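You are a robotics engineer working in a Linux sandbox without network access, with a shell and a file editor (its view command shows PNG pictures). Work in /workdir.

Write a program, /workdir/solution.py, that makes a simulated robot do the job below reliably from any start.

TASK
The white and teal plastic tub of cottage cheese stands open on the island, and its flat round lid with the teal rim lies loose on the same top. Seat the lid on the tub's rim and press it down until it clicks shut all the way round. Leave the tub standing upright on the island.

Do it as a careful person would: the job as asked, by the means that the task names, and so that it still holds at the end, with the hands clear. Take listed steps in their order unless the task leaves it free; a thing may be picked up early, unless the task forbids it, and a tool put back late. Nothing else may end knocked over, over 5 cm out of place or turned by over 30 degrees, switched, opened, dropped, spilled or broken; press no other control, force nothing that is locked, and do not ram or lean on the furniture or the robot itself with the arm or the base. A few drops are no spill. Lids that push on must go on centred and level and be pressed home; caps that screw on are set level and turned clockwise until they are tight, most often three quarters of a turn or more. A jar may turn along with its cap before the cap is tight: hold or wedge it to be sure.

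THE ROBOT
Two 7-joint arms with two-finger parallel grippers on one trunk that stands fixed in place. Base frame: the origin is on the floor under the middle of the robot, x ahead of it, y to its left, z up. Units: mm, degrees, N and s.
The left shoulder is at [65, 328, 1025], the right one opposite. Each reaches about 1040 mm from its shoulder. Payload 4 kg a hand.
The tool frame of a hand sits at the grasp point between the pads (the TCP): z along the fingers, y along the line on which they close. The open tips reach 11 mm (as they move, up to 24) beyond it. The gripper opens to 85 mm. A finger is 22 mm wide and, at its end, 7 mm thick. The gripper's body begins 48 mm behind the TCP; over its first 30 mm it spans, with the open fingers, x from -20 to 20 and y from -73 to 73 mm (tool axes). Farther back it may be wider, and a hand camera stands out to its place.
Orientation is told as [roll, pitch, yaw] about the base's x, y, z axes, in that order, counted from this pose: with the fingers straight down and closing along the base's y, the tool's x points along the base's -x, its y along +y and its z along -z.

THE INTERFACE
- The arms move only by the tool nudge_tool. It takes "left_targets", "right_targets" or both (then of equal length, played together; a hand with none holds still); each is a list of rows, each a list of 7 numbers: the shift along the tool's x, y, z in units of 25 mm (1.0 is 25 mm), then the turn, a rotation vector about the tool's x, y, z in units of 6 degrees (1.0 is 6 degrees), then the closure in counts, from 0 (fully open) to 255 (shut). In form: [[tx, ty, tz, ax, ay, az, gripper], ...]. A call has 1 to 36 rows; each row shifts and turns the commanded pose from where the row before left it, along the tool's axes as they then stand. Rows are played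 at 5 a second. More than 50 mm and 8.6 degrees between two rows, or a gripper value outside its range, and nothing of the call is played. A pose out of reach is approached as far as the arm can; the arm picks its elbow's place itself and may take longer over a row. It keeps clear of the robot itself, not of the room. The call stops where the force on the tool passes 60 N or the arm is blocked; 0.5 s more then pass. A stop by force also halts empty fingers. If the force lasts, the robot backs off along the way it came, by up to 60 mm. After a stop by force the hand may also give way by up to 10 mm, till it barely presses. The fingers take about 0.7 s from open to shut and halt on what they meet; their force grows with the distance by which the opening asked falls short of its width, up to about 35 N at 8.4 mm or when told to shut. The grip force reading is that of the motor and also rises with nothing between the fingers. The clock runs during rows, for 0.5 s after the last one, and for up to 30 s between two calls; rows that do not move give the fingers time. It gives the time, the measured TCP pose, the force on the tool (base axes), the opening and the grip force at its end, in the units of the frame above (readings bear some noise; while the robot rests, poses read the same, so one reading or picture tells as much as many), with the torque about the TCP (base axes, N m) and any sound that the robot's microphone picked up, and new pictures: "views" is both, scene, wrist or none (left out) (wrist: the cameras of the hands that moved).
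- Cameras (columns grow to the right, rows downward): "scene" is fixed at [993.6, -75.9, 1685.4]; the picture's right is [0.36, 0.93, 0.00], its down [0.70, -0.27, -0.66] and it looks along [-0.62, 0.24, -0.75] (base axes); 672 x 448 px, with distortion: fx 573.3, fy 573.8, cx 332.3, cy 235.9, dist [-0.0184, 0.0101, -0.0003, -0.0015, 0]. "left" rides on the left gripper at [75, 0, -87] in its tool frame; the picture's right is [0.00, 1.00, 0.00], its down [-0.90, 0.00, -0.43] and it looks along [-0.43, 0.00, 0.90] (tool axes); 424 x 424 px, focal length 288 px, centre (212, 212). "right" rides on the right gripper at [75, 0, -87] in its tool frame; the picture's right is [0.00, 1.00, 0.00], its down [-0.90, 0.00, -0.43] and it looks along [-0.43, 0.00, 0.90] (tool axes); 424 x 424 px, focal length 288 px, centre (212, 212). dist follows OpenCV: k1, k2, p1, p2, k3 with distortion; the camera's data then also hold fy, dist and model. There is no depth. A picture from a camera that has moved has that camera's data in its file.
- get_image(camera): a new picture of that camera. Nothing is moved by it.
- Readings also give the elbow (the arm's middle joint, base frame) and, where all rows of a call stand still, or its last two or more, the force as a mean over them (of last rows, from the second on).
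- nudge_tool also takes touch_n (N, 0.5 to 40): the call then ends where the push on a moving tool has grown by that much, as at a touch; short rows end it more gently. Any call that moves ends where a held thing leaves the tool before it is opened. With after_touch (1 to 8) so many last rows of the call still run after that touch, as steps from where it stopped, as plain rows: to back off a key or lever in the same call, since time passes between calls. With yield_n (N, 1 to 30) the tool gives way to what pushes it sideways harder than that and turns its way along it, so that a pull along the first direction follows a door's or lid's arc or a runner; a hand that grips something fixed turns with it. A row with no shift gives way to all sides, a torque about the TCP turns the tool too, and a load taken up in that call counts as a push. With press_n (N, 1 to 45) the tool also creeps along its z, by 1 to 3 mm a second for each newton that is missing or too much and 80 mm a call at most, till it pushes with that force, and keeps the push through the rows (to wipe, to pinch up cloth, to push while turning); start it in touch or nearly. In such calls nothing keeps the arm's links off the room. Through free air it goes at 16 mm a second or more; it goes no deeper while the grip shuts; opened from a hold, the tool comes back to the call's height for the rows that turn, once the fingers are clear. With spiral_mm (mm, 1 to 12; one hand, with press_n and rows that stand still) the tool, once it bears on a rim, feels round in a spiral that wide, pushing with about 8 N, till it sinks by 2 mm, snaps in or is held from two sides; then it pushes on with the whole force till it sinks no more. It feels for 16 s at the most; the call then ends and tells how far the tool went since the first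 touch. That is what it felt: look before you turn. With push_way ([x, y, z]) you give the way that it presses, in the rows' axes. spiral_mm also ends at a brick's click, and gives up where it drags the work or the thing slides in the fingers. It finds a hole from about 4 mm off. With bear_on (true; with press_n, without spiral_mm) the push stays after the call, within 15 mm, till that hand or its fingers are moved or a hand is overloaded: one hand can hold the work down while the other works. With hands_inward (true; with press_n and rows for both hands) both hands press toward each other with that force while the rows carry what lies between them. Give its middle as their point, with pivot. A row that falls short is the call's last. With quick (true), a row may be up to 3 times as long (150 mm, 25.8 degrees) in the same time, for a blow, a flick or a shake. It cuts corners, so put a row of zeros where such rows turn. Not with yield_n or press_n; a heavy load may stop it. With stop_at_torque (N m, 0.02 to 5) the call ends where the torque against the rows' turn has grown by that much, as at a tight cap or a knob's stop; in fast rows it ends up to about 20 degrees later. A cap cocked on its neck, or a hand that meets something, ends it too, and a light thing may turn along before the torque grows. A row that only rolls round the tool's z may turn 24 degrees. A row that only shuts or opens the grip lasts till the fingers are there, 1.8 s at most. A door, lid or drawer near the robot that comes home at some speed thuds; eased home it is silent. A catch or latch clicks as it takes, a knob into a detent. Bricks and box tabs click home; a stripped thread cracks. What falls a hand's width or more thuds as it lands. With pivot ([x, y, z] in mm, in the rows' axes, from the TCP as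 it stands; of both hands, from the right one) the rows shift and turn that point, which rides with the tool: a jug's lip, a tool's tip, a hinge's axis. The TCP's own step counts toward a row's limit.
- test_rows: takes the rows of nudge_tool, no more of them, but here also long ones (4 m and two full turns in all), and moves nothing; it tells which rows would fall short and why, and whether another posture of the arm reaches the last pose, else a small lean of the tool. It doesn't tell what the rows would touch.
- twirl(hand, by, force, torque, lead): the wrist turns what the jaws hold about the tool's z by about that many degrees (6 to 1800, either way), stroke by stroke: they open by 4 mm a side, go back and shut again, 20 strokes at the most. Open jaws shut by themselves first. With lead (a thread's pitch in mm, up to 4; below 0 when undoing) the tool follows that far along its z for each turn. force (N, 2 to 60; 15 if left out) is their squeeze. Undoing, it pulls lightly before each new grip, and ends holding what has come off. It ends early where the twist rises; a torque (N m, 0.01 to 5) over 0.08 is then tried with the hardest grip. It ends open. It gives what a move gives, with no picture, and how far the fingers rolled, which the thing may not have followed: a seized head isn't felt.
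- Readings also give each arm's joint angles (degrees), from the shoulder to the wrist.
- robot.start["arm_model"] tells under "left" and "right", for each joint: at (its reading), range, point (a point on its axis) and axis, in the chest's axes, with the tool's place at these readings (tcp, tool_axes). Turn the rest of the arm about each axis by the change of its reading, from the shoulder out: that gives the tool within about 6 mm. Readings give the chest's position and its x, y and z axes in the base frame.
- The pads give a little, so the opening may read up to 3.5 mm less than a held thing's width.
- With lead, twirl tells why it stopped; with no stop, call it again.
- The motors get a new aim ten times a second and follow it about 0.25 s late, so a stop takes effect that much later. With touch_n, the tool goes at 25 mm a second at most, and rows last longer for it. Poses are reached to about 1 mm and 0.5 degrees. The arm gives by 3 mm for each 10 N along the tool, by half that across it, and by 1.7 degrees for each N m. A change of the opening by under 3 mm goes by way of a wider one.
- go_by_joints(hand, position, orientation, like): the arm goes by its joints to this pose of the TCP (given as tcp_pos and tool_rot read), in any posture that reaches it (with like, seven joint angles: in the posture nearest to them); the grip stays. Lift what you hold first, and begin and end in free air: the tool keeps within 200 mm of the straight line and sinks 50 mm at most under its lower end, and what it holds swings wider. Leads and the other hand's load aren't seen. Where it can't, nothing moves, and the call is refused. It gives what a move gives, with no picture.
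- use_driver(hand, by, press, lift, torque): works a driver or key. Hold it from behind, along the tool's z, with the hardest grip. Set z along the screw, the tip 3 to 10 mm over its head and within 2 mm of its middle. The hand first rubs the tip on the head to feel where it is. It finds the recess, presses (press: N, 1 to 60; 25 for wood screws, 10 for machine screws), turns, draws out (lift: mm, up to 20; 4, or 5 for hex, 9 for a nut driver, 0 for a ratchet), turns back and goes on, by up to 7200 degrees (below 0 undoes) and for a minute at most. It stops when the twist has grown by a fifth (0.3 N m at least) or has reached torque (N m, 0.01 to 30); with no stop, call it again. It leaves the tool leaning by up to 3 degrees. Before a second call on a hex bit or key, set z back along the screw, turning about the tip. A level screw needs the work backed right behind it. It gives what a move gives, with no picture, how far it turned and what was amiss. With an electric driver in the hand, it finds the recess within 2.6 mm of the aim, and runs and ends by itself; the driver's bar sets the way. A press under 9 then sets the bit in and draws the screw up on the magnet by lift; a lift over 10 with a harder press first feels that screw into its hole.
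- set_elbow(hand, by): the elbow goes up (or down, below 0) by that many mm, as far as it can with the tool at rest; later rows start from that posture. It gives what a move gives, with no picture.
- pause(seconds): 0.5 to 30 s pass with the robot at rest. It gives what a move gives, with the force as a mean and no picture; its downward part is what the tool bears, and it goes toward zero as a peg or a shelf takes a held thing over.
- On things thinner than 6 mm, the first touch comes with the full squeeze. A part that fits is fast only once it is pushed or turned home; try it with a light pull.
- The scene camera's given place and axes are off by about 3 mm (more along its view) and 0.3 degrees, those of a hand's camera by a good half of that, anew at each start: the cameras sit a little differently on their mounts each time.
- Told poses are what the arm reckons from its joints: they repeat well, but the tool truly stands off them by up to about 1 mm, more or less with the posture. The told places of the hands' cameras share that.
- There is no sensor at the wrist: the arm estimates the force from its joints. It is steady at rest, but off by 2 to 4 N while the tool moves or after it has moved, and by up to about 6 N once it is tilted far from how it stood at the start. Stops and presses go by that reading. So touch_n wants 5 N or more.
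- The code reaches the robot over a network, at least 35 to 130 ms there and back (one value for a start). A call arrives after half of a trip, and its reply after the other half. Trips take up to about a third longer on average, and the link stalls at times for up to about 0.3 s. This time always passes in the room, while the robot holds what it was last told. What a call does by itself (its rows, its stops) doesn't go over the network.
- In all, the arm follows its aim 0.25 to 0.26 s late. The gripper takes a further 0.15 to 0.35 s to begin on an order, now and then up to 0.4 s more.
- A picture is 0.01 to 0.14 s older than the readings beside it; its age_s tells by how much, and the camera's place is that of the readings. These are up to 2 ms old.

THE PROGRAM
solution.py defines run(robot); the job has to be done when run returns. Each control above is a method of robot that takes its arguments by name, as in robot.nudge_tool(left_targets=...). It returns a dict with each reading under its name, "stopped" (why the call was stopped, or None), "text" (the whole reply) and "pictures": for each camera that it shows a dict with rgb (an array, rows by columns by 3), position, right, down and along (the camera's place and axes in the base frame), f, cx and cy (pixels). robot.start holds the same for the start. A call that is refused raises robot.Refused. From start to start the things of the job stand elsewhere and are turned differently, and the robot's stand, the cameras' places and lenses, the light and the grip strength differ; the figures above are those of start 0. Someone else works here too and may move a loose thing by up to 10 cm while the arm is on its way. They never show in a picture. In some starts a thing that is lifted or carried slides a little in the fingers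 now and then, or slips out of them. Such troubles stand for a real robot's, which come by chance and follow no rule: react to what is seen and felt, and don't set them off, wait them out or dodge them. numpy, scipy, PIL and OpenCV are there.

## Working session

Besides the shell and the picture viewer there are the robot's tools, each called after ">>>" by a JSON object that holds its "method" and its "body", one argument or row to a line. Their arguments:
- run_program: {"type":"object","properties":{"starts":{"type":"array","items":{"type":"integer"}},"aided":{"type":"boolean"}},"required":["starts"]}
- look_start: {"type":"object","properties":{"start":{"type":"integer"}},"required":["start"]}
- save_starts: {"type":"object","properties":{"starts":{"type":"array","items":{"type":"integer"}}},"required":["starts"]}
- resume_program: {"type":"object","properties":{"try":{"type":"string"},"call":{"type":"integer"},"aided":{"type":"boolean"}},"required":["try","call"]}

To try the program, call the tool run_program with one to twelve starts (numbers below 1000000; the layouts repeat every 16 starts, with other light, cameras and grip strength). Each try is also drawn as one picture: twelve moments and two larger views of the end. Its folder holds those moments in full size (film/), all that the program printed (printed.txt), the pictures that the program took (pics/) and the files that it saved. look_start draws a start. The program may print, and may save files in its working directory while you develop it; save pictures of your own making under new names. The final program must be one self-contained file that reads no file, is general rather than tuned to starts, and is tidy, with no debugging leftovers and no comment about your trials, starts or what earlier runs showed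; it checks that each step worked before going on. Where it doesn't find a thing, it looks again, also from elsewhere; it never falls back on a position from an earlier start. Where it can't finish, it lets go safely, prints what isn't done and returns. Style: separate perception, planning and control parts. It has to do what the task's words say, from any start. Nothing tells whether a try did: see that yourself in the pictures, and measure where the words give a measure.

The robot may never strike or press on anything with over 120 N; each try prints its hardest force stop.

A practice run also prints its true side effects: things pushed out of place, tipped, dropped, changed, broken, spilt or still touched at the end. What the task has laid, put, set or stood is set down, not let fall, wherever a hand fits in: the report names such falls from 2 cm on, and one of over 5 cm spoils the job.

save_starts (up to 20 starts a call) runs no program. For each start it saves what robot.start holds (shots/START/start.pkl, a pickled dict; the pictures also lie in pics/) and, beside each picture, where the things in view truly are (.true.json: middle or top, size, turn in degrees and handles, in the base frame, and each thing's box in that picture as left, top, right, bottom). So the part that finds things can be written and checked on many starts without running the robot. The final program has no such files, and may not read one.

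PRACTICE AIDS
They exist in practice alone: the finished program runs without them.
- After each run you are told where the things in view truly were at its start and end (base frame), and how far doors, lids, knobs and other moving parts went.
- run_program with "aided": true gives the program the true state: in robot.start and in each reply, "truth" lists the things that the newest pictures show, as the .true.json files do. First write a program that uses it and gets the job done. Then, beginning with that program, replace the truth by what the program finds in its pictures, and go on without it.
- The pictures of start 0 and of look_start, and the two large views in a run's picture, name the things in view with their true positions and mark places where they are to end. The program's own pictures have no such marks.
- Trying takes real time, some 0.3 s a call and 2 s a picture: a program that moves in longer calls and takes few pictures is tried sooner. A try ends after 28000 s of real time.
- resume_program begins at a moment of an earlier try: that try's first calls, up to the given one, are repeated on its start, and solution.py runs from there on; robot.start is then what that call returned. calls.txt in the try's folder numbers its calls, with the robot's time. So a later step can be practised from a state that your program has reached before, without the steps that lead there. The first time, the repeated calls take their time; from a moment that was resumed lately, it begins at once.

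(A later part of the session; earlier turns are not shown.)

```bash
cd /workdir && cat src/a_head.py src/b_perc.py
```

```text
"""Put the loose lid on the cottage cheese tub and press it shut.

The lid is wider than the gripper. One hand draws it partly over an edge of
the island, pinches it there, hooks it over the tub's rim and slides out. The
other hand watches from above and then presses the lid until it clicks.

Units: mm, degrees, N. Poses are (position, axes) in the base frame.
"""
from collections import namedtuple
from itertools import chain

import cv2
import numpy as np
from scipy.spatial.transform import Rotation

# The things.
LID_RADIUS = 49.0
LID_HEIGHT = 9.5
LABEL_RADIUS = 33.8
LABEL_DEPTH = 1.0       # the label lies this much below the lid's top
LID_RISE = 4.5          # a loose lid on the tub stands this much above the rim
TUB_RADIUS = 45.0
TUB_FOOT_RADIUS = 35.0
TUB_HEIGHT = 109.3

# The hands, in tool axes.
CAMERA_PLACE = np.array([75.0, 0.0, -87.0])
CAMERA_LEAN = 25.4
FULL_GAP = 85.0
TIP_REACH = 24.0
FINGER_HALF_WIDTH = 11.0

UP = np.array([0.0, 0.0, 1.0])


class Setback(Exception):
    """A step did not work out."""


def direction(heading):
    """Level unit vector at this angle from the base's x."""
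    angle = np.radians(heading)
    return np.stack([np.cos(angle), np.sin(angle), np.zeros_like(angle)], axis=-1)


def heading_of(vector):
    return np.degrees(np.arctan2(vector[1], vector[0]))


def level(vector):
    return vector * np.array([1.0, 1.0, 0.0])


def at_height(point, height):
    return np.array([point[0], point[1], height])


def length(vector):
    return np.linalg.norm(vector, axis=-1)


# ----------------------------------------------------------------------------
# Perception
# ----------------------------------------------------------------------------

Circle = namedtuple("Circle", "centre radius share")
Lid = namedtuple("Lid", "top face_up")
Edge = namedtuple("Edge", "inward offset first last")


class View:
    """One picture with its camera, and the colour maps made from it."""

    def __init__(self, picture, tool=None, gap=FULL_GAP):
        self.origin = np.array(picture["position"], float)
        self.axes = np.array([picture[k] for k in ("right", "down", "along")], float)
        self.matrix = np.array([[picture["f"], 0, picture["cx"]],
                                [0, picture.get("fy", picture["f"]), picture["cy"]],
                                [0, 0, 1]], float)
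        self.distortion = np.array(picture.get("dist", np.zeros(5)), float)
        rgb = np.asarray(picture["rgb"], np.float32)
        self.free = np.ones(rgb.shape[:2], np.float32)
        if tool is not None:
            self._mask_fingers(tool, gap)

        soft = cv2.GaussianBlur(rgb, (0, 0), 1.5)
        high, low = soft.max(axis=2), soft.min(axis=2)
        plain = (high - low < 0.3 * high) & (high > 40) & (self.free > 0)
        grey = np.median(soft[plain], axis=0) if plain.sum() > 500 else np.full(3, 100.0)
        balanced = cv2.GaussianBlur(rgb, (0, 0), 0.7) / grey.astype(np.float32)
        red, green, blue = cv2.split(balanced)
        self.red = red
        self.light = (red + green + blue) / 3
        self.teal = (np.minimum(green, blue) - red) / (self.light + 0.2)
        self.brown = (red - np.minimum(green, blue)) / (self.light + 0.1)

    def _mask_fingers(self, tool, gap):
        position, axes = tool
        half = gap / 2
        tip = (13, half - 2, half + 12, TIP_REACH + 2 - 13 * (gap / FULL_GAP) ** 2)
        pad = (14, half - 2, half + 20, tip[3] - 42)
        knuckle = (21, half - 2, half + 36, tip[3] - 44)
        palm = (22, min(half, 10) - 2, 75, -64)
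        for pair in ((tip, pad), (knuckle, palm), (palm, (40, -2, 40, -66))):
            for side in (-1, 1):
                corners = np.array([[sign * x, side * y, z] for x, inner, outer, z in pair
                                    for sign in (-1, 1) for y in (inner, outer)])
                pixels = self.project(position + corners @ axes.T)
                cv2.fillConvexPoly(self.free, cv2.convexHull(pixels.astype(np.int32)), 0)

    def project(self, points):
        local = (points - self.origin) @ self.axes.T
        depth = np.maximum(local[..., 2], 1.0)
        x, y = np.clip(local[..., 0] / depth, -4, 4), np.clip(local[..., 1] / depth, -4, 4)
        k1, k2, p1, p2, k3 = self.distortion
        r2 = np.minimum(x * x + y * y, 1.0)
        gain = 1 + r2 * (k1 + r2 * (k2 + r2 * k3))
        bent = np.stack([x * gain + 2 * p1 * x * y + p2 * (r2 + 2 * x * x),
                         y * gain + 2 * p2 * x * y + p1 * (r2 + 2 * y * y)], axis=-1)
        pixels = bent * self.matrix.diagonal()[:2] + self.matrix[:2, 2] - 0.5
        return np.where(local[..., 2:] > 1.0, pixels, -1000.0)

    def rays(self, pixels):
        flat = cv2.undistortPoints(pixels.reshape(-1, 1, 2) + 0.5, self.matrix, self.distortion)
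        return np.column_stack([flat[:, 0], np.ones(len(flat))]) @ self.axes

    def sample(self, image, points):
        """Values of a map at a 2-D array of points; NaN where they are hidden."""
        pixels = self.project(points).astype(np.float32)
        values = cv2.remap(image, pixels, None, cv2.INTER_LINEAR)
        seen = cv2.remap(self.free, pixels, None, cv2.INTER_LINEAR) > 0.99
        return np.where(seen, values, np.nan)

    def slide_to_height(self, point, height):
        """The point on the same line of sight at another height."""
        ray = point - self.origin
        return self.origin + ray * (height - self.origin[2]) / ray[2]

    def true_place(self, circle, radius):
        """Where a circle of known radius has to be to look like this one."""
        return self.origin + (circle.centre - self.origin) * radius / circle.radius


def ring_of(normal, count=72):
    """Unit vectors all round a normal."""
    first = np.cross([0.0, 1.0, 0.0], normal)
    first /= length(first)
    angles = np.linspace(0, 2 * np.pi, count, endpoint=False)
    return np.outer(np.cos(angles), first) + np.outer(np.sin(angles), np.cross(normal, first))


def fit_circle(view, image, centre, radius, reach, least_step, normal=UP, spokes=None):
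    """Fit the circle, within reach of a guess, across which the map falls outward.

    The result's share tells how much of the whole round lies on it.
    """
    full = ring_of(normal)
    spokes = full if spokes is None else spokes
    pixel = length(centre - view.origin) / view.matrix[0, 0]
    tolerance = max(0.5, 0.7 * pixel)
    random = np.random.default_rng(0)
    share = 0.0
    for span in (max(reach, 4 * pixel), 4 * pixel):
        radii = radius + np.arange(-span, span, pixel / 4)
        profiles = view.sample(image, centre + spokes[:, None] * radii[:, None])
        falls = np.nan_to_num(profiles[:, :-8] - profiles[:, 8:])
        peak = falls.max(axis=1)
        found = peak > least_step
        if found.sum() < 12:
            return None
        near = np.abs(np.arange(falls.shape[1]) - falls.argmax(axis=1)[:, None]) <= 6
        weights = (np.maximum(falls - peak[:, None] / 2, 0) * near)[found]
        offsets = spokes[found] * (weights @ radii[4:-4] / weights.sum(axis=1))[:, None]

        # |p - c| = r is linear in c and in r^2 - |c|^2.
        plane = full[[0, len(full) // 4]]
        points = offsets @ plane.T
        design = np.column_stack([2 * points, np.ones(len(points))])
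        squares = (points ** 2).sum(axis=1)
        picks = random.integers(len(points), size=(150, 3))
        trials = (np.linalg.pinv(design[picks]) @ squares[picks][..., None])[..., 0]
        sizes = np.sqrt(np.abs(trials[:, 2] + (trials[:, :2] ** 2).sum(axis=1)))
        misses = np.abs(length(points - trials[:, None, :2]) - sizes[:, None])
        misses[np.abs(sizes - radius) > span] = np.inf
        on = misses[np.minimum(misses, tolerance).sum(axis=1).argmin()] < tolerance
        for _ in range(2):
            if on.sum() < 12:
                return None
            best = np.linalg.lstsq(design[on], squares[on], rcond=None)[0]
            radius = np.sqrt(best[2] + best[:2] @ best[:2])
            on = np.abs(length(points - best[:2]) - radius) < tolerance
        centre = centre + best[:2] @ plane
        share = on.sum() / len(full)
    return Circle(centre, radius, share)


def share_above(view, image, centre, radius, threshold, normal=UP):
    """How much of the visible part of a ring exceeds a threshold."""
    values = view.sample(image, (centre + radius * ring_of(normal))[None])
    return (values > threshold).sum() / max(np.isfinite(values).sum(), 1)


def fit_label(view, guess, reach, normal=UP):
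    """The white label inside the lid's teal ring, in the plane through the guess."""
    label = fit_circle(view, view.red, guess, LABEL_RADIUS, reach, 0.15, normal)
    if label is None or label.share < 0.4:
        return None
    inside, outside = (share_above(view, view.teal, label.centre, k * label.radius, 0.15, normal)
                       for k in (0.8, 1.2))
    return label if inside < 0.3 and outside > 0.7 else None


def find_lid(view):
    """The lid, lying level anywhere in this view, placed by its apparent size."""
    teal = ((view.teal > 0.25) & (view.free > 0)).astype(np.uint8)
    teal = cv2.morphologyEx(teal, cv2.MORPH_OPEN, np.ones((2, 2)))
    outlines = cv2.findContours(teal, cv2.RETR_EXTERNAL, cv2.CHAIN_APPROX_NONE)[0]
    for outline in sorted(outlines, key=len, reverse=True)[:8]:
        rays = view.rays(outline.astype(float))
        if len(outline) < 50 or rays[:, 2].max() > -0.3:
            continue
        middle, size = cv2.minEnclosingCircle((rays[:, :2] / -rays[:, 2:]).astype(np.float32))
        guess = view.origin + np.array([*middle, -1.0]) * LID_RADIUS / size
        label = fit_label(view, guess, 11.0)
        if label is not None:
            return Lid(view.true_place(label, LABEL_RADIUS) + UP * LABEL_DEPTH, True)
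        rim = fit_circle(view, view.teal, guess, LID_RADIUS, 6.0, 0.15)
        if rim is not None and rim.share > 0.55 and all(
                share_above(view, view.teal, rim.centre, r, 0.2) > 0.9 for r in (10, 25, 40)):
            return Lid(view.true_place(rim, LID_RADIUS), False)
    return None


def tub_candidates(views, table, count=3):
    """Likely places of the tub's rim, best first, by its bright outline on the dark top."""
    xs, ys = np.meshgrid(np.arange(150, 1100, 8.0), np.arange(-700, 700, 8.0))
    places = np.column_stack([xs.ravel(), ys.ravel(), np.full(xs.size, table + TUB_HEIGHT)])
    spokes = ring_of(UP, 20)
    total = np.zeros(len(places))
    for view in views:
        shrink = 1 - TUB_HEIGHT / max(view.origin[2] - table, 1.0)
        if shrink < 0.2:
            continue
        white = np.clip((view.light - 1.1) / 0.3, 0, 1) * (view.brown < 0.25)
        tub_like = cv2.GaussianBlur(np.maximum(white, view.teal > 0.3).astype(np.float32),
                                    (0, 0), 1.5)
        # The foot as it appears in the plane of the rim, and the outline round both.
        to_foot = level(view.origin - places) * (1 - shrink)
        foot_radius = TUB_FOOT_RADIUS * shrink
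        on_foot = (to_foot @ spokes.T + foot_radius > TUB_RADIUS)[..., None]
        outline = places[:, None] + np.where(on_foot, to_foot[:, None] + foot_radius * spokes,
                                             TUB_RADIUS * spokes)
        core = places[:, None] + to_foot[:, None] * np.linspace(-0.1, 1, len(spokes))[:, None]
        inside, outside, middle = (view.sample(tub_like, points) for points in
                                   (outline - 6 * spokes, outline + 8 * spokes, core))
        score = np.nan_to_num(inside - outside - 0.25) + 0.5 * np.nan_to_num(middle - 0.7)
        total += score.mean(axis=1)
    found = []
    while len(found) < count and total.max() > 0.15:
        found.append(places[total.argmax()])
        total[length(places - found[-1]) < 70] = 0
    return found


def fit_tub(view, guess, reach=20.0):
    """The middle of the open tub's rim, seen from above, at the guess's height."""
    rim = Circle(guess, TUB_RADIUS, 0.0)
    for span in (reach, 4.0):
        spokes = ring_of(UP)
        taper = (TUB_RADIUS - TUB_FOOT_RADIUS) / TUB_HEIGHT
        wall_hidden = (spokes - taper * UP) @ (view.origin - rim.centre) < TUB_RADIUS
        rim = fit_circle(view, view.light, rim.centre, TUB_RADIUS, span, 0.12,
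                         spokes=spokes[wall_hidden])
        if rim is None:
            return None
    round_enough = rim.share > 0.55 * wall_hidden.mean() and abs(rim.radius - TUB_RADIUS) < 2.0
    white = share_above(view, view.light, rim.centre, TUB_RADIUS - 4, 1.1) > 0.7
    return rim.centre if round_enough and white else None


def find_edges(views, table, around, half_size, cell):
    """Straight edges of the island's top in a square round a point that lies on it.

    An edge is the line inward . p = offset; first and last bound the part seen,
    measured along UP x inward.
    """
    steps = np.arange(-half_size, half_size, cell)
    xs, ys = np.meshgrid(around[0] + steps, around[1] + steps)
    grid = np.stack([xs, ys, np.full_like(xs, table)], axis=-1)
    votes, seen = np.zeros(xs.shape), np.zeros(xs.shape)
    for view in views:
        floor = ((view.brown > 0.3) & (view.light < 1.2)) | (view.light < 0.5)
        stone = view.sample(1 - floor.astype(np.float32), grid)
        votes += np.nan_to_num(stone)
        seen += np.isfinite(stone)
    stone = np.where(seen > 0, votes / np.maximum(seen, 1), 0.5)
    top = (cv2.GaussianBlur(stone, (0, 0), 4.0 / cell) > 0.52) & (seen > 0)
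    labels = cv2.connectedComponents(top.astype(np.uint8))[1]
    nearby = labels[top & (length(level(grid - around)) < 120)]
    if len(nearby) == 0:
        return []
    top = labels == np.bincount(nearby).argmax()
    outline = max(cv2.findContours(top.astype(np.uint8), cv2.RETR_EXTERNAL,
                                   cv2.CHAIN_APPROX_NONE)[0], key=len)[:, 0]
    known = cv2.erode((seen > 0).astype(np.uint8), np.ones((7, 7)), borderValue=0) > 0
    border = grid[outline[:, 1], outline[:, 0]][known[outline[:, 1], outline[:, 0]]]

    edges = []
    normals = direction(np.arange(0.0, 180.0, 0.5))
    band = 1.0 + 1.5 * cell
    while len(border) * cell > 70 and len(edges) < 4:
        depths = np.sort(border @ normals.T, axis=0).T
        counts = np.array([np.searchsorted(d, d + band) - np.arange(len(d)) for d in depths])
        row, column = np.unravel_index(counts.argmax(), counts.shape)
        if counts.max() * cell < 70:
            break
        distance = np.abs(border @ normals[row] - depths[row, column] - band / 2)
        points, border = border[distance < band], border[distance > 4 * band]
        middle = points.mean(axis=0)
        inward = np.array([*np.linalg.svd((points - middle)[:, :2], full_matrices=False)[2][1], 0])
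        inward *= np.sign(((grid[top] - middle) @ inward).mean())
        if ((grid[top] - middle) @ inward < -25).mean() < 0.03:
            along = points @ np.cross(UP, inward)
            edges.append(Edge(inward, middle @ inward - cell / 2, along.min(), along.max()))
    return edges
```

```bash
cd /workdir && cat src/c_plan.py
```

```text
# ----------------------------------------------------------------------------
# Planning
# ----------------------------------------------------------------------------

OVERHANG = 33.0         # how far the lid is drawn out over the island's edge
PINCH_DEPTH = 15.0      # how far the fingertips reach in over the lid
PINCH_STANDOFF = 40.0   # the pinch begins this far back
SWING_HEIGHT = 240.0    # above the island, for moves by the joints
CARRY_HEIGHT = TUB_HEIGHT + 55.0
HOOK_PITCH = 9.5        # the hand points down by this much as it hooks the lid on
HOOK_LEAD = 4.0         # the lid goes this far past the middle, to clear the far rim
HOOK_DEPTH = 3.0        # its far skirt goes this far below the rim
LID_SAG = 1.5           # the pinched lid droops by this angle

Pose = namedtuple("Pose", "position axes")
Pinch = namedtuple("Pinch", "cost edge spot axes")


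def axes_from(z_axis, y_hint):
    y_axis = y_hint - z_axis * (y_hint @ z_axis)
    y_axis = y_axis / length(y_axis)
    return np.column_stack([np.cross(y_axis, z_axis), y_axis, z_axis])


def overhead_axes(heading, lean):
    """Fingers down, leaning toward the heading, with the camera on the far side."""
    ahead, lean = direction(heading), np.radians(lean)
    return axes_from(ahead * np.sin(lean) - UP * np.cos(lean), np.cross(ahead, UP))


def sideways_axes(heading, pitch, y_up):
    """Fingers along the heading, one above the other."""
    pitch = np.radians(pitch)
    return axes_from(direction(heading) * np.cos(pitch) - UP * np.sin(pitch), UP * y_up)


def fingertip_offset(axes):
    """From the TCP to the middle of the lowest edge of the shut, leaning fingertips."""
    return axes @ np.array([-FINGER_HALF_WIDTH * np.sign(axes[2, 0]), 0.0, TIP_REACH])


def by_size(limit, step):
    """0, +step, -step, ... up to the limit."""
    return sorted(np.arange(-limit, limit + step / 2, step), key=lambda v: abs(v - 0.01))


class ArmModel:
    """An arm's geometry, for postures with the elbow on top."""

    def __init__(self, model, chest):
        self.angles = np.array(model["at"])
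        self.limits = np.array(model["range"])
        self.points = np.array(model["point"]) + chest
        self.joint_axes = np.array(model["axis"])
        self.tool = Pose(np.array(model["tcp"]) + chest, np.array(model["tool_axes"]).T)
        self.shoulder = self.points[1]
        self.upper_arm, self.forearm, self.hand = length(
            np.diff([self.points[1], self.points[3], self.points[5], self.tool.position], axis=0))

    def heading_to(self, point):
        return heading_of(point - self.shoulder)

    def reaches(self, pose):
        """Quick test, with margins, of stretch, wrist bend and room by the trunk."""
        wrist = pose.position - self.hand * pose.axes[:, 2]
        span = wrist - self.shoulder
        stretch = length(span)
        if not 285 < stretch < self.upper_arm + self.forearm - 22:
            return False
        if span[0] < 90 or length(level(span)) < 150:
            return False
        along, _, upward = axes_from(span / stretch, UP).T[[2, 0, 1]]
        near = (self.upper_arm ** 2 - self.forearm ** 2 + stretch ** 2) / (2 * stretch)
        elbow = self.shoulder + near * along + np.sqrt(self.upper_arm ** 2 - near ** 2) * upward
        return (wrist - elbow) @ pose.axes[:, 2] > self.forearm * np.cos(np.radians(110))

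    def forward(self, angles):
        """The tool's pose, and the joints' points and axes."""
        turns = Rotation.from_rotvec(self.joint_axes * (angles - self.angles)[:, None],
                                     degrees=True).as_matrix()
        rotation, shift, points, axes = np.eye(3), np.zeros(3), [], []
        for turn, point, axis in zip(turns, self.points, self.joint_axes):
            points.append(rotation @ point + shift)
            axes.append(rotation @ axis)
            shift = shift + rotation @ (point - turn @ point)
            rotation = rotation @ turn
        tool = Pose(rotation @ self.tool.position + shift, rotation @ self.tool.axes)
        return tool, np.array(points), np.array(axes)

    def posture(self, pose):
        """Joint angles with the elbow on top and the wrist bent the plain way, or None."""
        bend = 1 if pose.axes[2, 2] < -0.3 else -1
        for roll in (-80, 80):
            angles = np.array([0, 20, 0, 80, 0, 60 * bend, roll], float)
            for _ in range(80):
                tool, points, axes = self.forward(angles)
                error = np.r_[(pose.position - tool.position) / 300,
                              Rotation.from_matrix(pose.axes @ tool.axes.T).as_rotvec()]
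                if np.abs(error).max() < 1e-3:
                    break
                jacobian = np.vstack([np.cross(axes, tool.position - points).T / 300, axes.T])
                jacobian[:, 2] = 0
                step = np.degrees(jacobian.T @ np.linalg.solve(
                    jacobian @ jacobian.T + 1e-3 * np.eye(6), error))
                angles += step * min(1.0, 20 / np.abs(step).max())
            else:
                continue
            if angles[5] * bend < 0:
                angles[4:] = angles[4] + 180, -angles[5], angles[6] + 180
            angles = (angles + 180) % 360 - 180
            if np.all((angles > self.limits[:, 0] + 2) & (angles < self.limits[:, 1] - 2)):
                return angles
        return None


def plan_look(model, target, distance):
    """A pose whose camera looks at the target from as nearly above as the arm allows."""
    lean = np.radians(CAMERA_LEAN)
    sight = np.array([-np.sin(lean), 0.0, np.cos(lean)])
    for slant in (*range(0, 48, 3), -5, -10, -15, -20):
        axes = overhead_axes(model.heading_to(target), CAMERA_LEAN + slant)
        pose = Pose(target - axes @ (sight * distance + CAMERA_PLACE), axes)
        if model.reaches(pose):
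            return pose
    raise Setback("no pose to look from is in reach")


def plan_parking(model, height):
    """A pose out to the arm's own side, clear of the other arm's work."""
    side = np.sign(model.shoulder[1])
    return Pose(at_height(model.shoulder + [400, 130 * side, 0], height),
                overhead_axes(10 * side, 35))


def clears_tub(pose, rim):
    """Whether the shut gripper and its camera stay off the tub."""
    hull = np.array([[x * half_x + shift, y * half_y, z] for shift, half_x, half_y, z in
                     ((0, 12, 20, 0), (0, 20, 45, -40), (0, 25, 55, -65), (0, 40, 45, -90),
                      (0, 45, 45, -150), (75, 18, 45, -85))
                     for x in (-1, 0, 1) for y in (-1, 0, 1)])
    offsets = pose.position + hull @ pose.axes.T - rim
    return not np.any((length(level(offsets)) < TUB_RADIUS + 12) & (offsets[:, 2] < 8))


def plan_fingertip(model, points, rim=None):
    """Axes with which the shut fingertips get to all these points, as upright as may be."""
    for lean in range(15, 70, 5):
        for turn in by_size(60, 20):
            axes = overhead_axes(model.heading_to(points[0]) + turn, lean)
            poses = [Pose(point - fingertip_offset(axes), axes) for point in points]
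            if all(model.reaches(pose) and (rim is None or clears_tub(pose, rim))
                   for pose in poses):
                return axes
    raise Setback("the fingertips cannot get at the lid")


def pinch_pose(middle, axes, back=0.0, lift=0.0):
    """The pose that pinches a lid with this middle, or one behind and above it."""
    reach = LID_RADIUS - PINCH_DEPTH + TIP_REACH + back
    return Pose(middle - reach * axes[:, 2] + lift * UP, axes)


def spot_at_edge(edge, near):
    """Where the middle of a lid lies that overhangs the edge, next to a point."""
    return near + edge.inward * (edge.offset + LID_RADIUS - OVERHANG - near @ edge.inward)


def way_is_free(start, end, rim):
    """Whether a sliding lid passes the tub, or at least leaves it straight away."""
    way, to_tub = level(end - start), level(rim - start)
    nearest = np.clip(to_tub @ way / max(way @ way, 1.0), 0, 1)
    return nearest < 0.01 or length(to_tub - nearest * way) > LID_RADIUS + TUB_RADIUS + 20


def plan_pinch(model, edges, middle, rim):
    """The nearest place on an edge where this arm can pinch the lid, or None."""
    options = []
    for edge in edges:
        along = np.cross(UP, edge.inward)
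        for shift in by_size(400, 20):
            spot = spot_at_edge(edge, middle + shift * along)
            if (edge.first + 50 < spot @ along < edge.last - 50 and way_is_free(middle, spot, rim)
                    and all(spot @ other.inward - other.offset > 80
                            for other in edges if other is not edge)):
                options += [(length(spot - middle) + 2 * abs(turn), edge, spot, turn)
                            for turn in by_size(15, 7.5)]
    for cost, edge, spot, turn in sorted(options, key=lambda option: option[0]):
        choices = []
        for y_up in (1, -1):
            axes = sideways_axes(heading_of(edge.inward) + turn, 0, y_up)
            poses = [pinch_pose(spot, axes, back, lift) for back in (PINCH_STANDOFF, 0)
                     for lift in (SWING_HEIGHT, CARRY_HEIGHT / 2, 0)]
            if all(model.reaches(pose) and clears_tub(pose, rim) for pose in poses):
                angles = model.posture(poses[0])
                if angles is not None:
                    strain = 3 * max(abs(angles[5]) - 85, 0)
                    choices.append((abs(angles[6]), Pinch(cost + strain, edge, spot, axes)))
        if choices:
            return min(choices, key=lambda choice: choice[0])[1]
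    return None


def hooked_label(rim, axes):
    """Where the label's middle is when the held lid hooks over the far rim, and its normal."""
    ahead = direction(heading_of(axes[:, 2]))
    tilt = np.radians(HOOK_PITCH + LID_SAG)
    normal = UP * np.cos(tilt) + ahead * np.sin(tilt)
    far_skirt = rim + ahead * (TUB_RADIUS * np.cos(tilt) + HOOK_LEAD - 1.0) - HOOK_DEPTH * UP
    return (far_skirt - TUB_RADIUS * np.cross(np.cross(UP, ahead), normal)
            + (LID_HEIGHT - LABEL_DEPTH) * normal), normal


def label_in_pinch(y_up):
    """Where the label's middle should be in the tool's axes."""
    reach = LID_RADIUS - PINCH_DEPTH + TIP_REACH
    height = LID_HEIGHT / 2 - LABEL_DEPTH - (LID_RADIUS - 5) * np.sin(np.radians(LID_SAG))
    return np.array([0.0, height * y_up, reach])


def plan_hook(model, rim, y_up):
    """The pose that hooks the lid on, with room to arrive and to slide out."""
    side = -np.sign(model.shoulder[1])
    for turn in sorted(range(-40, 75, 5), key=lambda turn: abs(turn - 1)):
        axes = sideways_axes(model.heading_to(rim) + turn * side, HOOK_PITCH, y_up)
        position = hooked_label(rim, axes)[0] - axes @ label_in_pinch(y_up)
        if all(model.reaches(Pose(position - back * axes[:, 2] + lift * UP, axes))
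               for back, lift in ((0, 0), (0, 40), (80, 0))):
            return Pose(position, axes)
    raise Setback("the tub is out of the carrying hand's reach")
```

```bash
cd /workdir && cat src/d_ctrl.py; cat dev/dbg.py; cat dev/mk.sh
```

```text
# ----------------------------------------------------------------------------
# Control
# ----------------------------------------------------------------------------

OPEN, AJAR, LOOSE, SHUT = 0, 160, 211, 255
FINGERS_DOWN = np.diag([-1.0, 1.0, -1.0])
DRAG_FORCE = 13.0
LONGEST_STROKE = 130.0


class Link:
    """Calls the robot, and keeps its newest readings and the sounds it heard."""

    def __init__(self, robot):
        self.robot = robot
        self.readings = dict(robot.start)
        self.sounds = []

    def call(self, control, **arguments):
        try:
            reply = getattr(self.robot, control)(**arguments)
        except self.robot.Refused as refusal:
            raise Setback(f"{control} was refused: {refusal}") from refusal
        self.readings.update(reply)
        if reply.get("heard"):
            self.sounds.append(str(reply["heard"]))
        return reply

    def picture(self, camera):
        return self.call("get_image", camera=camera)["pictures"][camera]

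    def heard_click(self):
        return any("snap" in sound or "click" in sound for sound in self.sounds)


class Arm:
    """Moves one arm to poses. Rows count from the commanded pose, kept here as aim."""

    def __init__(self, link, side):
        self.link, self.side = link, side
        start = link.robot.start
        self.model = ArmModel(start["arm_model"][side], np.array(start["chest position"]))
        self.aim = self.pose
        self.closure = OPEN

    def _reading(self, name):
        return np.array(self.link.readings[f"{self.side}_{name}"], float)

    @property
    def pose(self):
        turn = Rotation.from_euler("xyz", self._reading("tool_rot"), degrees=True)
        return Pose(self._reading("tcp_pos"), turn.as_matrix() @ FINGERS_DOWN)

    @property
    def gap(self):
        return float(self._reading("finger_gap"))

    @property
    def upward_force(self):
        return self._reading("wrist_force")[2]

    @property
    def holds_lid(self):
        return self.closure == SHUT and abs(self.gap - LID_HEIGHT) < 4.5

    def view(self):
        return View(self.link.picture(self.side), self.pose, self.gap)

    def _rows(self, goal, step):
        shift = goal.position - self.aim.position
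        turn = Rotation.from_matrix(self.aim.axes.T @ goal.axes).as_rotvec(degrees=True)
        count = int(np.ceil(max(length(shift) / step, length(turn) / 6, 1)))
        stages = Rotation.from_rotvec(np.outer(np.arange(count) / count, turn), degrees=True)
        return [[*map(float, (self.aim.axes @ stage).T @ shift / count / 25),
                 *map(float, turn / count / 6), self.closure] for stage in stages.as_matrix()]

    def _still(self, count):
        return [[0.0] * 6 + [self.closure]] * count

    def _play(self, rows, goal, **options):
        """Play rows that lead to the goal. Gives why they ended early, or None."""
        for first in range(0, len(rows), 36):
            reply = self.link.call("nudge_tool", **{f"{self.side}_targets": rows[first:first + 36]},
                                   **options)
            trouble = reply["stopped"] or next(
                (f"{name}: {reply[name]}" for name in reply if "out of reach" in name), None)
            if trouble:
                self.aim = self.pose
                return trouble
        self.aim = goal
        return None

    def try_move(self, position, axes=None, step=35.0):
        """Go in a straight line, step mm to a row. Gives what hindered it, or None."""
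        goal = Pose(position, self.aim.axes if axes is None else axes)
        return self._play(self._rows(goal, step), goal)

    def move(self, position, axes=None, step=35.0):
        trouble = self.try_move(position, axes, step)
        if trouble:
            raise Setback(f"the {self.side} hand did not get there ({trouble})")

    def move_by(self, shift, step=35.0):
        self.move(self.aim.position + shift, step=step)

    def move_exactly(self, position, step):
        """Move, then take out what the readings show to be left."""
        self.move_by(position - self.pose.position, step)
        for _ in range(3):
            error = position - self.pose.position
            if length(error) < 0.7 or length(error) > 3.5:
                break
            self.move_by(0.8 * error)

    def swing(self, goal):
        """Go by the joints into the posture with the elbow on top."""
        angles = self.model.posture(goal)
        if angles is None:
            raise Setback(f"the {self.side} arm has no posture for its next pose")
        told = Rotation.from_matrix(goal.axes @ FINGERS_DOWN).as_euler("xyz", degrees=True)
        reply = self.link.call("go_by_joints", hand=self.side, position=goal.position.tolist(),
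                               orientation=told.tolist(), like=angles.tolist())
        self.aim = self.pose
        if reply["stopped"] or length(self.aim.position - goal.position) > 10:
            raise Setback(f"the {self.side} arm did not swing round ({reply['stopped']})")

    def grip(self, closure):
        if closure != self.closure:
            self.closure = closure
            self._play(self._still(6), self.aim)

    def touch_down(self, depth):
        """Lower the hand until it touches, by depth at the most."""
        goal = Pose(self.aim.position - depth * UP, self.aim.axes)
        trouble = self._play(self._rows(goal, 2.0), goal, touch_n=6)
        return bool(trouble) and "force" in trouble

    def bear_down(self, force, shift=np.zeros(3)):
        """Push straight down with a force, and keep it through a level shift."""
        options = {"press_n": force, "push_way": (self.aim.axes.T @ -UP).tolist()}
        goal = Pose(self.aim.position + shift, self.aim.axes)
        rows = self._rows(goal, 6.0) if shift.any() else self._still(8)
        return self._play(rows, goal, **options)

    def lift_off(self, force, clearance):
        """Rise straight up from a push, whose aim lies below the hand, until clear."""
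        height = self.pose.position[2] + clearance
        rise = clearance + 1.1 * force
        for _ in range(4):
            self.try_move(self.aim.position + rise * UP, step=10.0)
            rise = height - self.pose.position[2]
            if rise < clearance / 3:
                self.aim = Pose(at_height(self.aim.position, self.pose.position[2]), self.aim.axes)
                return
        raise Setback(f"the {self.side} hand did not lift off")


class Job:
    """The steps of the job, each checked before the next."""

    def __init__(self, robot):
        self.link = Link(robot)
        self.arms = [Arm(self.link, side) for side in ("right", "left")]
        pictures = robot.start["pictures"]
        self.hand_views = [View(pictures[arm.side], arm.pose, arm.gap) for arm in self.arms]
        self.start_height = min(arm.pose.position[2] for arm in self.arms)
        self.overhead = {arm: False for arm in self.arms}
        self.table = None
        self.table_felt = False
        self.rim = None
        self.picked_at = None

    # Getting about.

    def other(self, arm):
        return self.arms[arm is self.arms[0]]

    def nearer(self, point):
        return min(self.arms, key=lambda arm: length(point - arm.model.shoulder))

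    @property
    def safe_height(self):
        return self.start_height if self.table is None else self.table + SWING_HEIGHT

    def rise(self, arm, height):
        """Go up, drawing in toward the shoulder where the arm is at its length."""
        position, axes = arm.aim
        if position[2] < height - 25:
            inward = -direction(arm.model.heading_to(position))
            goals = [Pose(at_height(position, height) + back * inward, axes)
                     for back in range(0, 200, 20)]
            arm.try_move(*next((goal for goal in goals if arm.model.reaches(goal)), goals[0]))

    def go_overhead(self, arm, goal):
        """Bring a hand to a fingers-down pose in the air above the things."""
        if self.overhead[arm]:
            if self.table is not None and length(level(goal.position - arm.aim.position)) > 100:
                self.rise(arm, self.table + CARRY_HEIGHT)
            if arm.try_move(*goal) is None:
                return
        self.rise(arm, self.safe_height)
        if goal.position[2] >= self.safe_height:
            arm.swing(goal)
        else:
            arm.swing(plan_parking(arm.model, self.safe_height + 60))
            arm.move(*goal)
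        self.overhead[arm] = True

    def park(self, arm):
        goal = plan_parking(arm.model, self.safe_height + 60)
        if length(goal.position - arm.aim.position) > 40:
            self.go_overhead(arm, goal)

    def look(self, arm, target, distance):
        self.go_overhead(arm, plan_look(arm.model, target, distance))
        arm.grip(OPEN)
        return arm.view()

    def scene_view(self):
        return View(self.link.picture("scene"))

    def search_views(self, arms):
        """Views of the space before the robot, from one place after another."""
        for arm in arms:
            if len(arms) > 1:
                self.park(self.other(arm))
            for turn, reach in ((30, 650), (0, 750), (55, 800), (60, 500), (-20, 550)):
                way = direction(-turn * np.sign(arm.model.shoulder[1]))
                target = at_height(arm.model.shoulder + reach * way, self.safe_height - SWING_HEIGHT)
                try:
                    yield self.look(arm, target, 450)
                except Setback:
                    continue

    # Finding things.

    def lid_in(self, view):
        """The lid in a view, if it is at the height of the island or of the tub's rim."""
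        lid = find_lid(view)
        if lid is None or self.table is None:
            return lid
        top = min((self.table + LID_HEIGHT, self.table + TUB_HEIGHT + LID_RISE),
                  key=lambda height: abs(height - lid.top[2]))
        if abs(top - lid.top[2]) > 15 + 0.1 * (view.origin[2] - top):
            return None
        return Lid(view.slide_to_height(lid.top, top), lid.face_up)

    def locate_lid(self):
        """Find the lid and confirm it from above. Gives it and the hand that looked."""
        for view in chain(self.hand_views[:], [self.scene_view()], self.search_views(self.arms)):
            lid = self.lid_in(view)
            if lid is None or not 150 < length(level(lid.top)) < 1150:
                continue
            arm = self.nearer(lid.top)
            self.park(self.other(arm))
            for distance in (460, 260):
                if lid is not None:
                    self.hand_views.append(self.look(arm, lid.top, distance))
                    lid = self.lid_in(self.hand_views[-1])
            if lid is not None:
                if self.table is None:
                    self.table = lid.top[2] - LID_HEIGHT
                return lid, arm
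        raise Setback("the lid is nowhere to be seen")

    def spot_tub(self, views):
        """Where the tub seems to be, best guess first."""
        return tub_candidates([self.scene_view(), *views], self.table)

    def locate_tub(self, arm):
        """Find the tub's rim from above. The hand stays there to watch."""
        def guesses():
            if self.rim is not None:
                yield at_height(self.rim, self.table + TUB_HEIGHT)
            yield from self.spot_tub([hand.view() for hand in self.arms])
            for view in self.search_views([arm]):
                yield from self.spot_tub([view])[:2]

        for guess in guesses():
            for distance in (250, 280, 230):
                try:
                    view = self.look(arm, guess, distance)
                except Setback:
                    break
                rim = self.tub_in(view, guess)
                if rim is not None and length(rim - guess) < 30:
                    self.rim = rim
                    return
                if rim is None and distance > 250:
                    break
                guess = guess if rim is None else rim
        raise Setback("the tub is nowhere to be seen")

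    def tub_in(self, view, guess):
        rim = fit_tub(view, guess)
        if rim is None:
            fits = (fit_tub(view, place) for place in tub_candidates([view], self.table))
            rim = next((fit for fit in fits if fit is not None), None)
        return rim

    # The steps.

    def choose_pinch(self, lid, looker):
        """Pick the hand, and the place on the island's edge, for the pinch."""
        middle = at_height(lid.top, self.table + LID_HEIGHT / 2)
        for view in chain([None], self.search_views(self.arms)):
            if view is not None:
                self.hand_views.append(view)
            tubs = self.spot_tub(self.hand_views)
            if not tubs:
                continue
            self.rim = tubs[0]
            edges = find_edges(self.hand_views, self.table, middle, 480, 4.0)
            plans = [(plan_pinch(arm.model, edges, middle, self.rim), arm) for arm in self.arms]
            plans = [plan for plan in plans if plan[0] is not None]
            if plans:
                return min(plans, key=lambda plan: plan[0].cost)
        raise Setback("found no edge where a hand can pinch the lid")

    def drag(self, arm, lid, shift, inward):
        """Slide the lid under the shut fingertips. Does nothing if it has been moved."""
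        start = lid.top + 10 * inward
        axes = plan_fingertip(arm.model, [start, start + shift, start + 40 * UP], self.rim)
        arm.grip(SHUT)
        tip = fingertip_offset(axes)
        arm.move(start - tip + 75 * UP, axes)
        arm.move(start - tip + 25 * UP, step=20.0)
        seen = self.lid_in(arm.view())
        if seen is not None and length(seen.top - lid.top) > 15:
            return
        if not arm.touch_down(50.0):
            raise Setback("the fingertips did not meet the lid")
        arm.bear_down(DRAG_FORCE)
        felt = (arm.pose.position + fingertip_offset(arm.pose.axes))[2] - LID_HEIGHT
        trouble = arm.bear_down(DRAG_FORCE, shift)
        arm.lift_off(DRAG_FORCE, 30.0)
        if trouble:
            raise Setback(f"the lid did not slide ({trouble})")
        return felt

    def slide_to_edge(self, arm, lid, pinch):
        """Draw the lid out over the edge, stroke by stroke. Gives its middle."""
        edge, spot = pinch.edge, pinch.spot
        expected, felt = lid.top, None
        for _ in range(10):
            view = self.look(arm, expected, 260)
            lid = self.lid_in(view)
            if lid is None or length(lid.top - expected) > 45:
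                raise Setback("the lid is no longer where it was")
            if felt is not None and lid.face_up and not self.table_felt:
                self.table, self.table_felt = felt, True
                lid = self.lid_in(view) or lid
            shift = level(spot - lid.top)
            if length(shift) > LONGEST_STROKE:
                shift *= min(LONGEST_STROKE, length(shift) - 70) / length(shift)
            else:
                edge = self.confirm_edge(view, edge, spot)
                spot = spot_at_edge(edge, spot)
                shift = level(spot - lid.top)
                short = -shift @ edge.inward
                if (self.table_felt or felt) and -4 < short < 6 and length(shift) < 25:
                    return at_height(lid.top, self.table + LID_HEIGHT / 2), lid.face_up
            felt = self.drag(arm, lid, shift, edge.inward)
            expected = lid.top + (0 if felt is None else shift)
        raise Setback("the lid would not come to the edge")

    def confirm_edge(self, view, edge, spot):
        """The planned edge as a close view shows it."""
        for seen in find_edges([view], self.table, spot + 40 * edge.inward, 190, 1.5):
            if (seen.inward @ edge.inward > 0.99
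                    and length(spot_at_edge(seen, spot) - spot_at_edge(edge, spot)) < 25):
                return seen
        raise Setback("the island's edge is not where it seemed to be")

    def pick_up(self, arm, middle, face_up, axes):
        """Pinch the overhanging lid and lift it, once the other hand sees the tub."""
        self.rise(arm, self.safe_height)
        self.overhead[arm] = False
        arm.swing(pinch_pose(middle, axes, PINCH_STANDOFF, SWING_HEIGHT))
        arm.grip(AJAR)
        arm.move(*pinch_pose(middle, axes, PINCH_STANDOFF, 90))
        self.locate_tub(self.other(arm))
        y_up = np.sign(axes[2, 1]) * (1 if face_up else -1)
        plan_hook(arm.model, self.rim, y_up)

        view = arm.view()
        if share_above(view, view.teal, middle + UP * LID_HEIGHT / 2, LID_RADIUS - 7, 0.15) < 0.5:
            raise Setback("the lid is no longer at the edge")
        arm.move(*pinch_pose(middle, axes, PINCH_STANDOFF), step=20.0)
        arm.move(*pinch_pose(middle, axes), step=8.0)
        arm.grip(SHUT)
        self.picked_at = arm.aim
        if not arm.holds_lid:
            raise Setback("the pinch missed the lid")
        arm.move_by(15 * UP + 5 * axes[:, 2], step=6.0)
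        arm.move_by(55 * UP + 35 * axes[:, 2], step=15.0)
        arm.move(at_height(arm.aim.position, self.table + CARRY_HEIGHT), step=25.0)
        self.check_held(arm)
        if not face_up:
            self.turn_over(arm)

    def check_held(self, arm):
        if not arm.holds_lid:
            raise Setback("the lid has slipped out of the fingers")

    def turn_over(self, arm):
        raise Setback("todo")

    def bring_to_tub(self, arm):
        """Carry the lid up to the tub, and make sure that the tub is still there."""
        helper = self.other(arm)
        for _ in range(3):
            hook = plan_hook(arm.model, self.rim, np.sign(arm.aim.axes[2, 1]))
            back = level(arm.aim.position - hook.position)
            beside = hook.position + back * min(1.0, 115 / max(length(back), 1.0))
            arm.move(at_height(beside, self.table + CARRY_HEIGHT), hook.axes, step=25.0)
            self.check_held(arm)
            rim = fit_tub(helper.view(), self.rim)
            if rim is not None:
                self.rim = rim
                return
            arm.move(at_height(self.picked_at.position, self.table + CARRY_HEIGHT), step=25.0)
            self.locate_tub(helper)
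        raise Setback("the tub does not stay in place")

    def label_error(self, arm, lift):
        """From the held lid's label to where it belongs, lift above the hooked place."""
        goal, normal = hooked_label(self.rim, arm.aim.axes)
        position, axes = arm.pose
        guess = position + axes @ label_in_pinch(np.sign(axes[2, 1]))
        view = self.other(arm).view()
        label = fit_label(view, guess, 11.0, normal)
        if label is None:
            seen = find_lid(view)
            label = seen and fit_label(view, view.slide_to_height(seen.top, guess[2]), 6.0, normal)
        if label is None:
            raise Setback("the held lid cannot be seen")
        return goal + lift * UP - label.centre

    def hook_on(self, arm):
        """Set the lid's far skirt over the rim, loosen the fingers and slide them out."""
        hook = plan_hook(arm.model, self.rim, np.sign(arm.aim.axes[2, 1]))
        arm.move(hook.position + 25 * UP, hook.axes, step=15.0)
        self.check_held(arm)
        arm.move_by(self.label_error(arm, 9.0), step=5.0)
        for _ in range(4):
            error = self.label_error(arm, 9.0)
            if length(level(error)) < 1.0:
                break
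            arm.move_exactly(arm.pose.position + error, step=3.0)
        else:
            error = self.label_error(arm, 9.0)
        if length(error) > 3.0:
            raise Setback("the lid would not line up with the tub")
        arm.move_exactly(arm.pose.position + error - 9.0 * UP, step=2.0)
        self.check_held(arm)
        arm.grip(LOOSE)
        self.picked_at = None
        out = -arm.aim.axes[:, 2]
        arm.move_by((PINCH_DEPTH + 15) * out, step=2.0)
        arm.move_by(45 * out, step=15.0)
        self.rise(arm, self.table + CARRY_HEIGHT)

    def press_shut(self, arm, top):
        """Press the middle of the seated lid until it clicks."""
        axes = plan_fingertip(arm.model, [top, top + 50 * UP])
        arm.grip(SHUT)
        arm.move(top - fingertip_offset(axes) + 40 * UP, axes, step=20.0)
        arm.move_by(-25 * UP, step=10.0)
        if not arm.touch_down(24.0):
            raise Setback("the fingertips did not meet the lid on the tub")
        for force in (25.0, 40.0):
            arm.bear_down(force)
            if self.link.heard_click():
                break
        arm.lift_off(force, 30.0)

    def attempt(self):
        lid, arm = self.locate_lid()
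        pinch, arm = self.choose_pinch(lid, arm)
        helper = self.other(arm)
        self.park(helper)
        middle, face_up = self.slide_to_edge(arm, lid, pinch)
        self.pick_up(arm, middle, face_up, pinch.axes)
        self.bring_to_tub(arm)
        self.hook_on(arm)
        lid = self.lid_in(helper.view())
        print("seated", lid and (lid.top - self.rim).round(1))
        self.press_shut(helper, lid.top)
        print(self.link.sounds)
        self.look(helper, lid.top, 250)


def run(robot):
    Job(robot).attempt()


# ---- dev only ----
np.set_printoptions(precision=1, suppress=True, linewidth=200)
def _truth(job):
    t={q['name']:q for q in job.link.readings.get('truth',[]) if q['name'] in('lid','dairy tub')}
    return ' '.join(f"{k[-3:]}{[int(v) for v in q['centre']]}t{q['tilt']}" for k,q in t.items())
def _wrap(name):
    f=getattr(Job,name)
    def g(self,*a,**k):
        try: r=f(self,*a,**k)
        except Setback as e:
            print('!!',name,e);raise
        o=r
        if name=='choose_pinch': o=(r[1].side,round(r[0].cost),r[0].spot,round(heading_of(r[0].axes[:,2])),r[0].axes[2,1])
        if name=='locate_lid': o=(r[0].top,r[0].face_up,r[1].side)
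        if name in('locate_tub','bring_to_tub'): o=self.rim
        if name=='hook_on': o=self.arms[0]._reading('joint angles').round()
        print(f"{self.link.readings['t']:.0f}",name,o,_truth(self));return r
    setattr(Job,name,g)
for _n in _TRACE: _wrap(_n)
#!/bin/bash
# mk.sh [trace names] [extra file]
cd /workdir; cat src/a_head.py src/b_perc.py src/c_plan.py src/d_ctrl.py > solution.py
if [ -n "$1" ]; then echo "_TRACE='$1'.split()" >> solution.py; cat dev/dbg.py >> solution.py; fi
if [ -n "$2" ]; then cat $2 >> solution.py; fi
python3 -m py_compile solution.py
```

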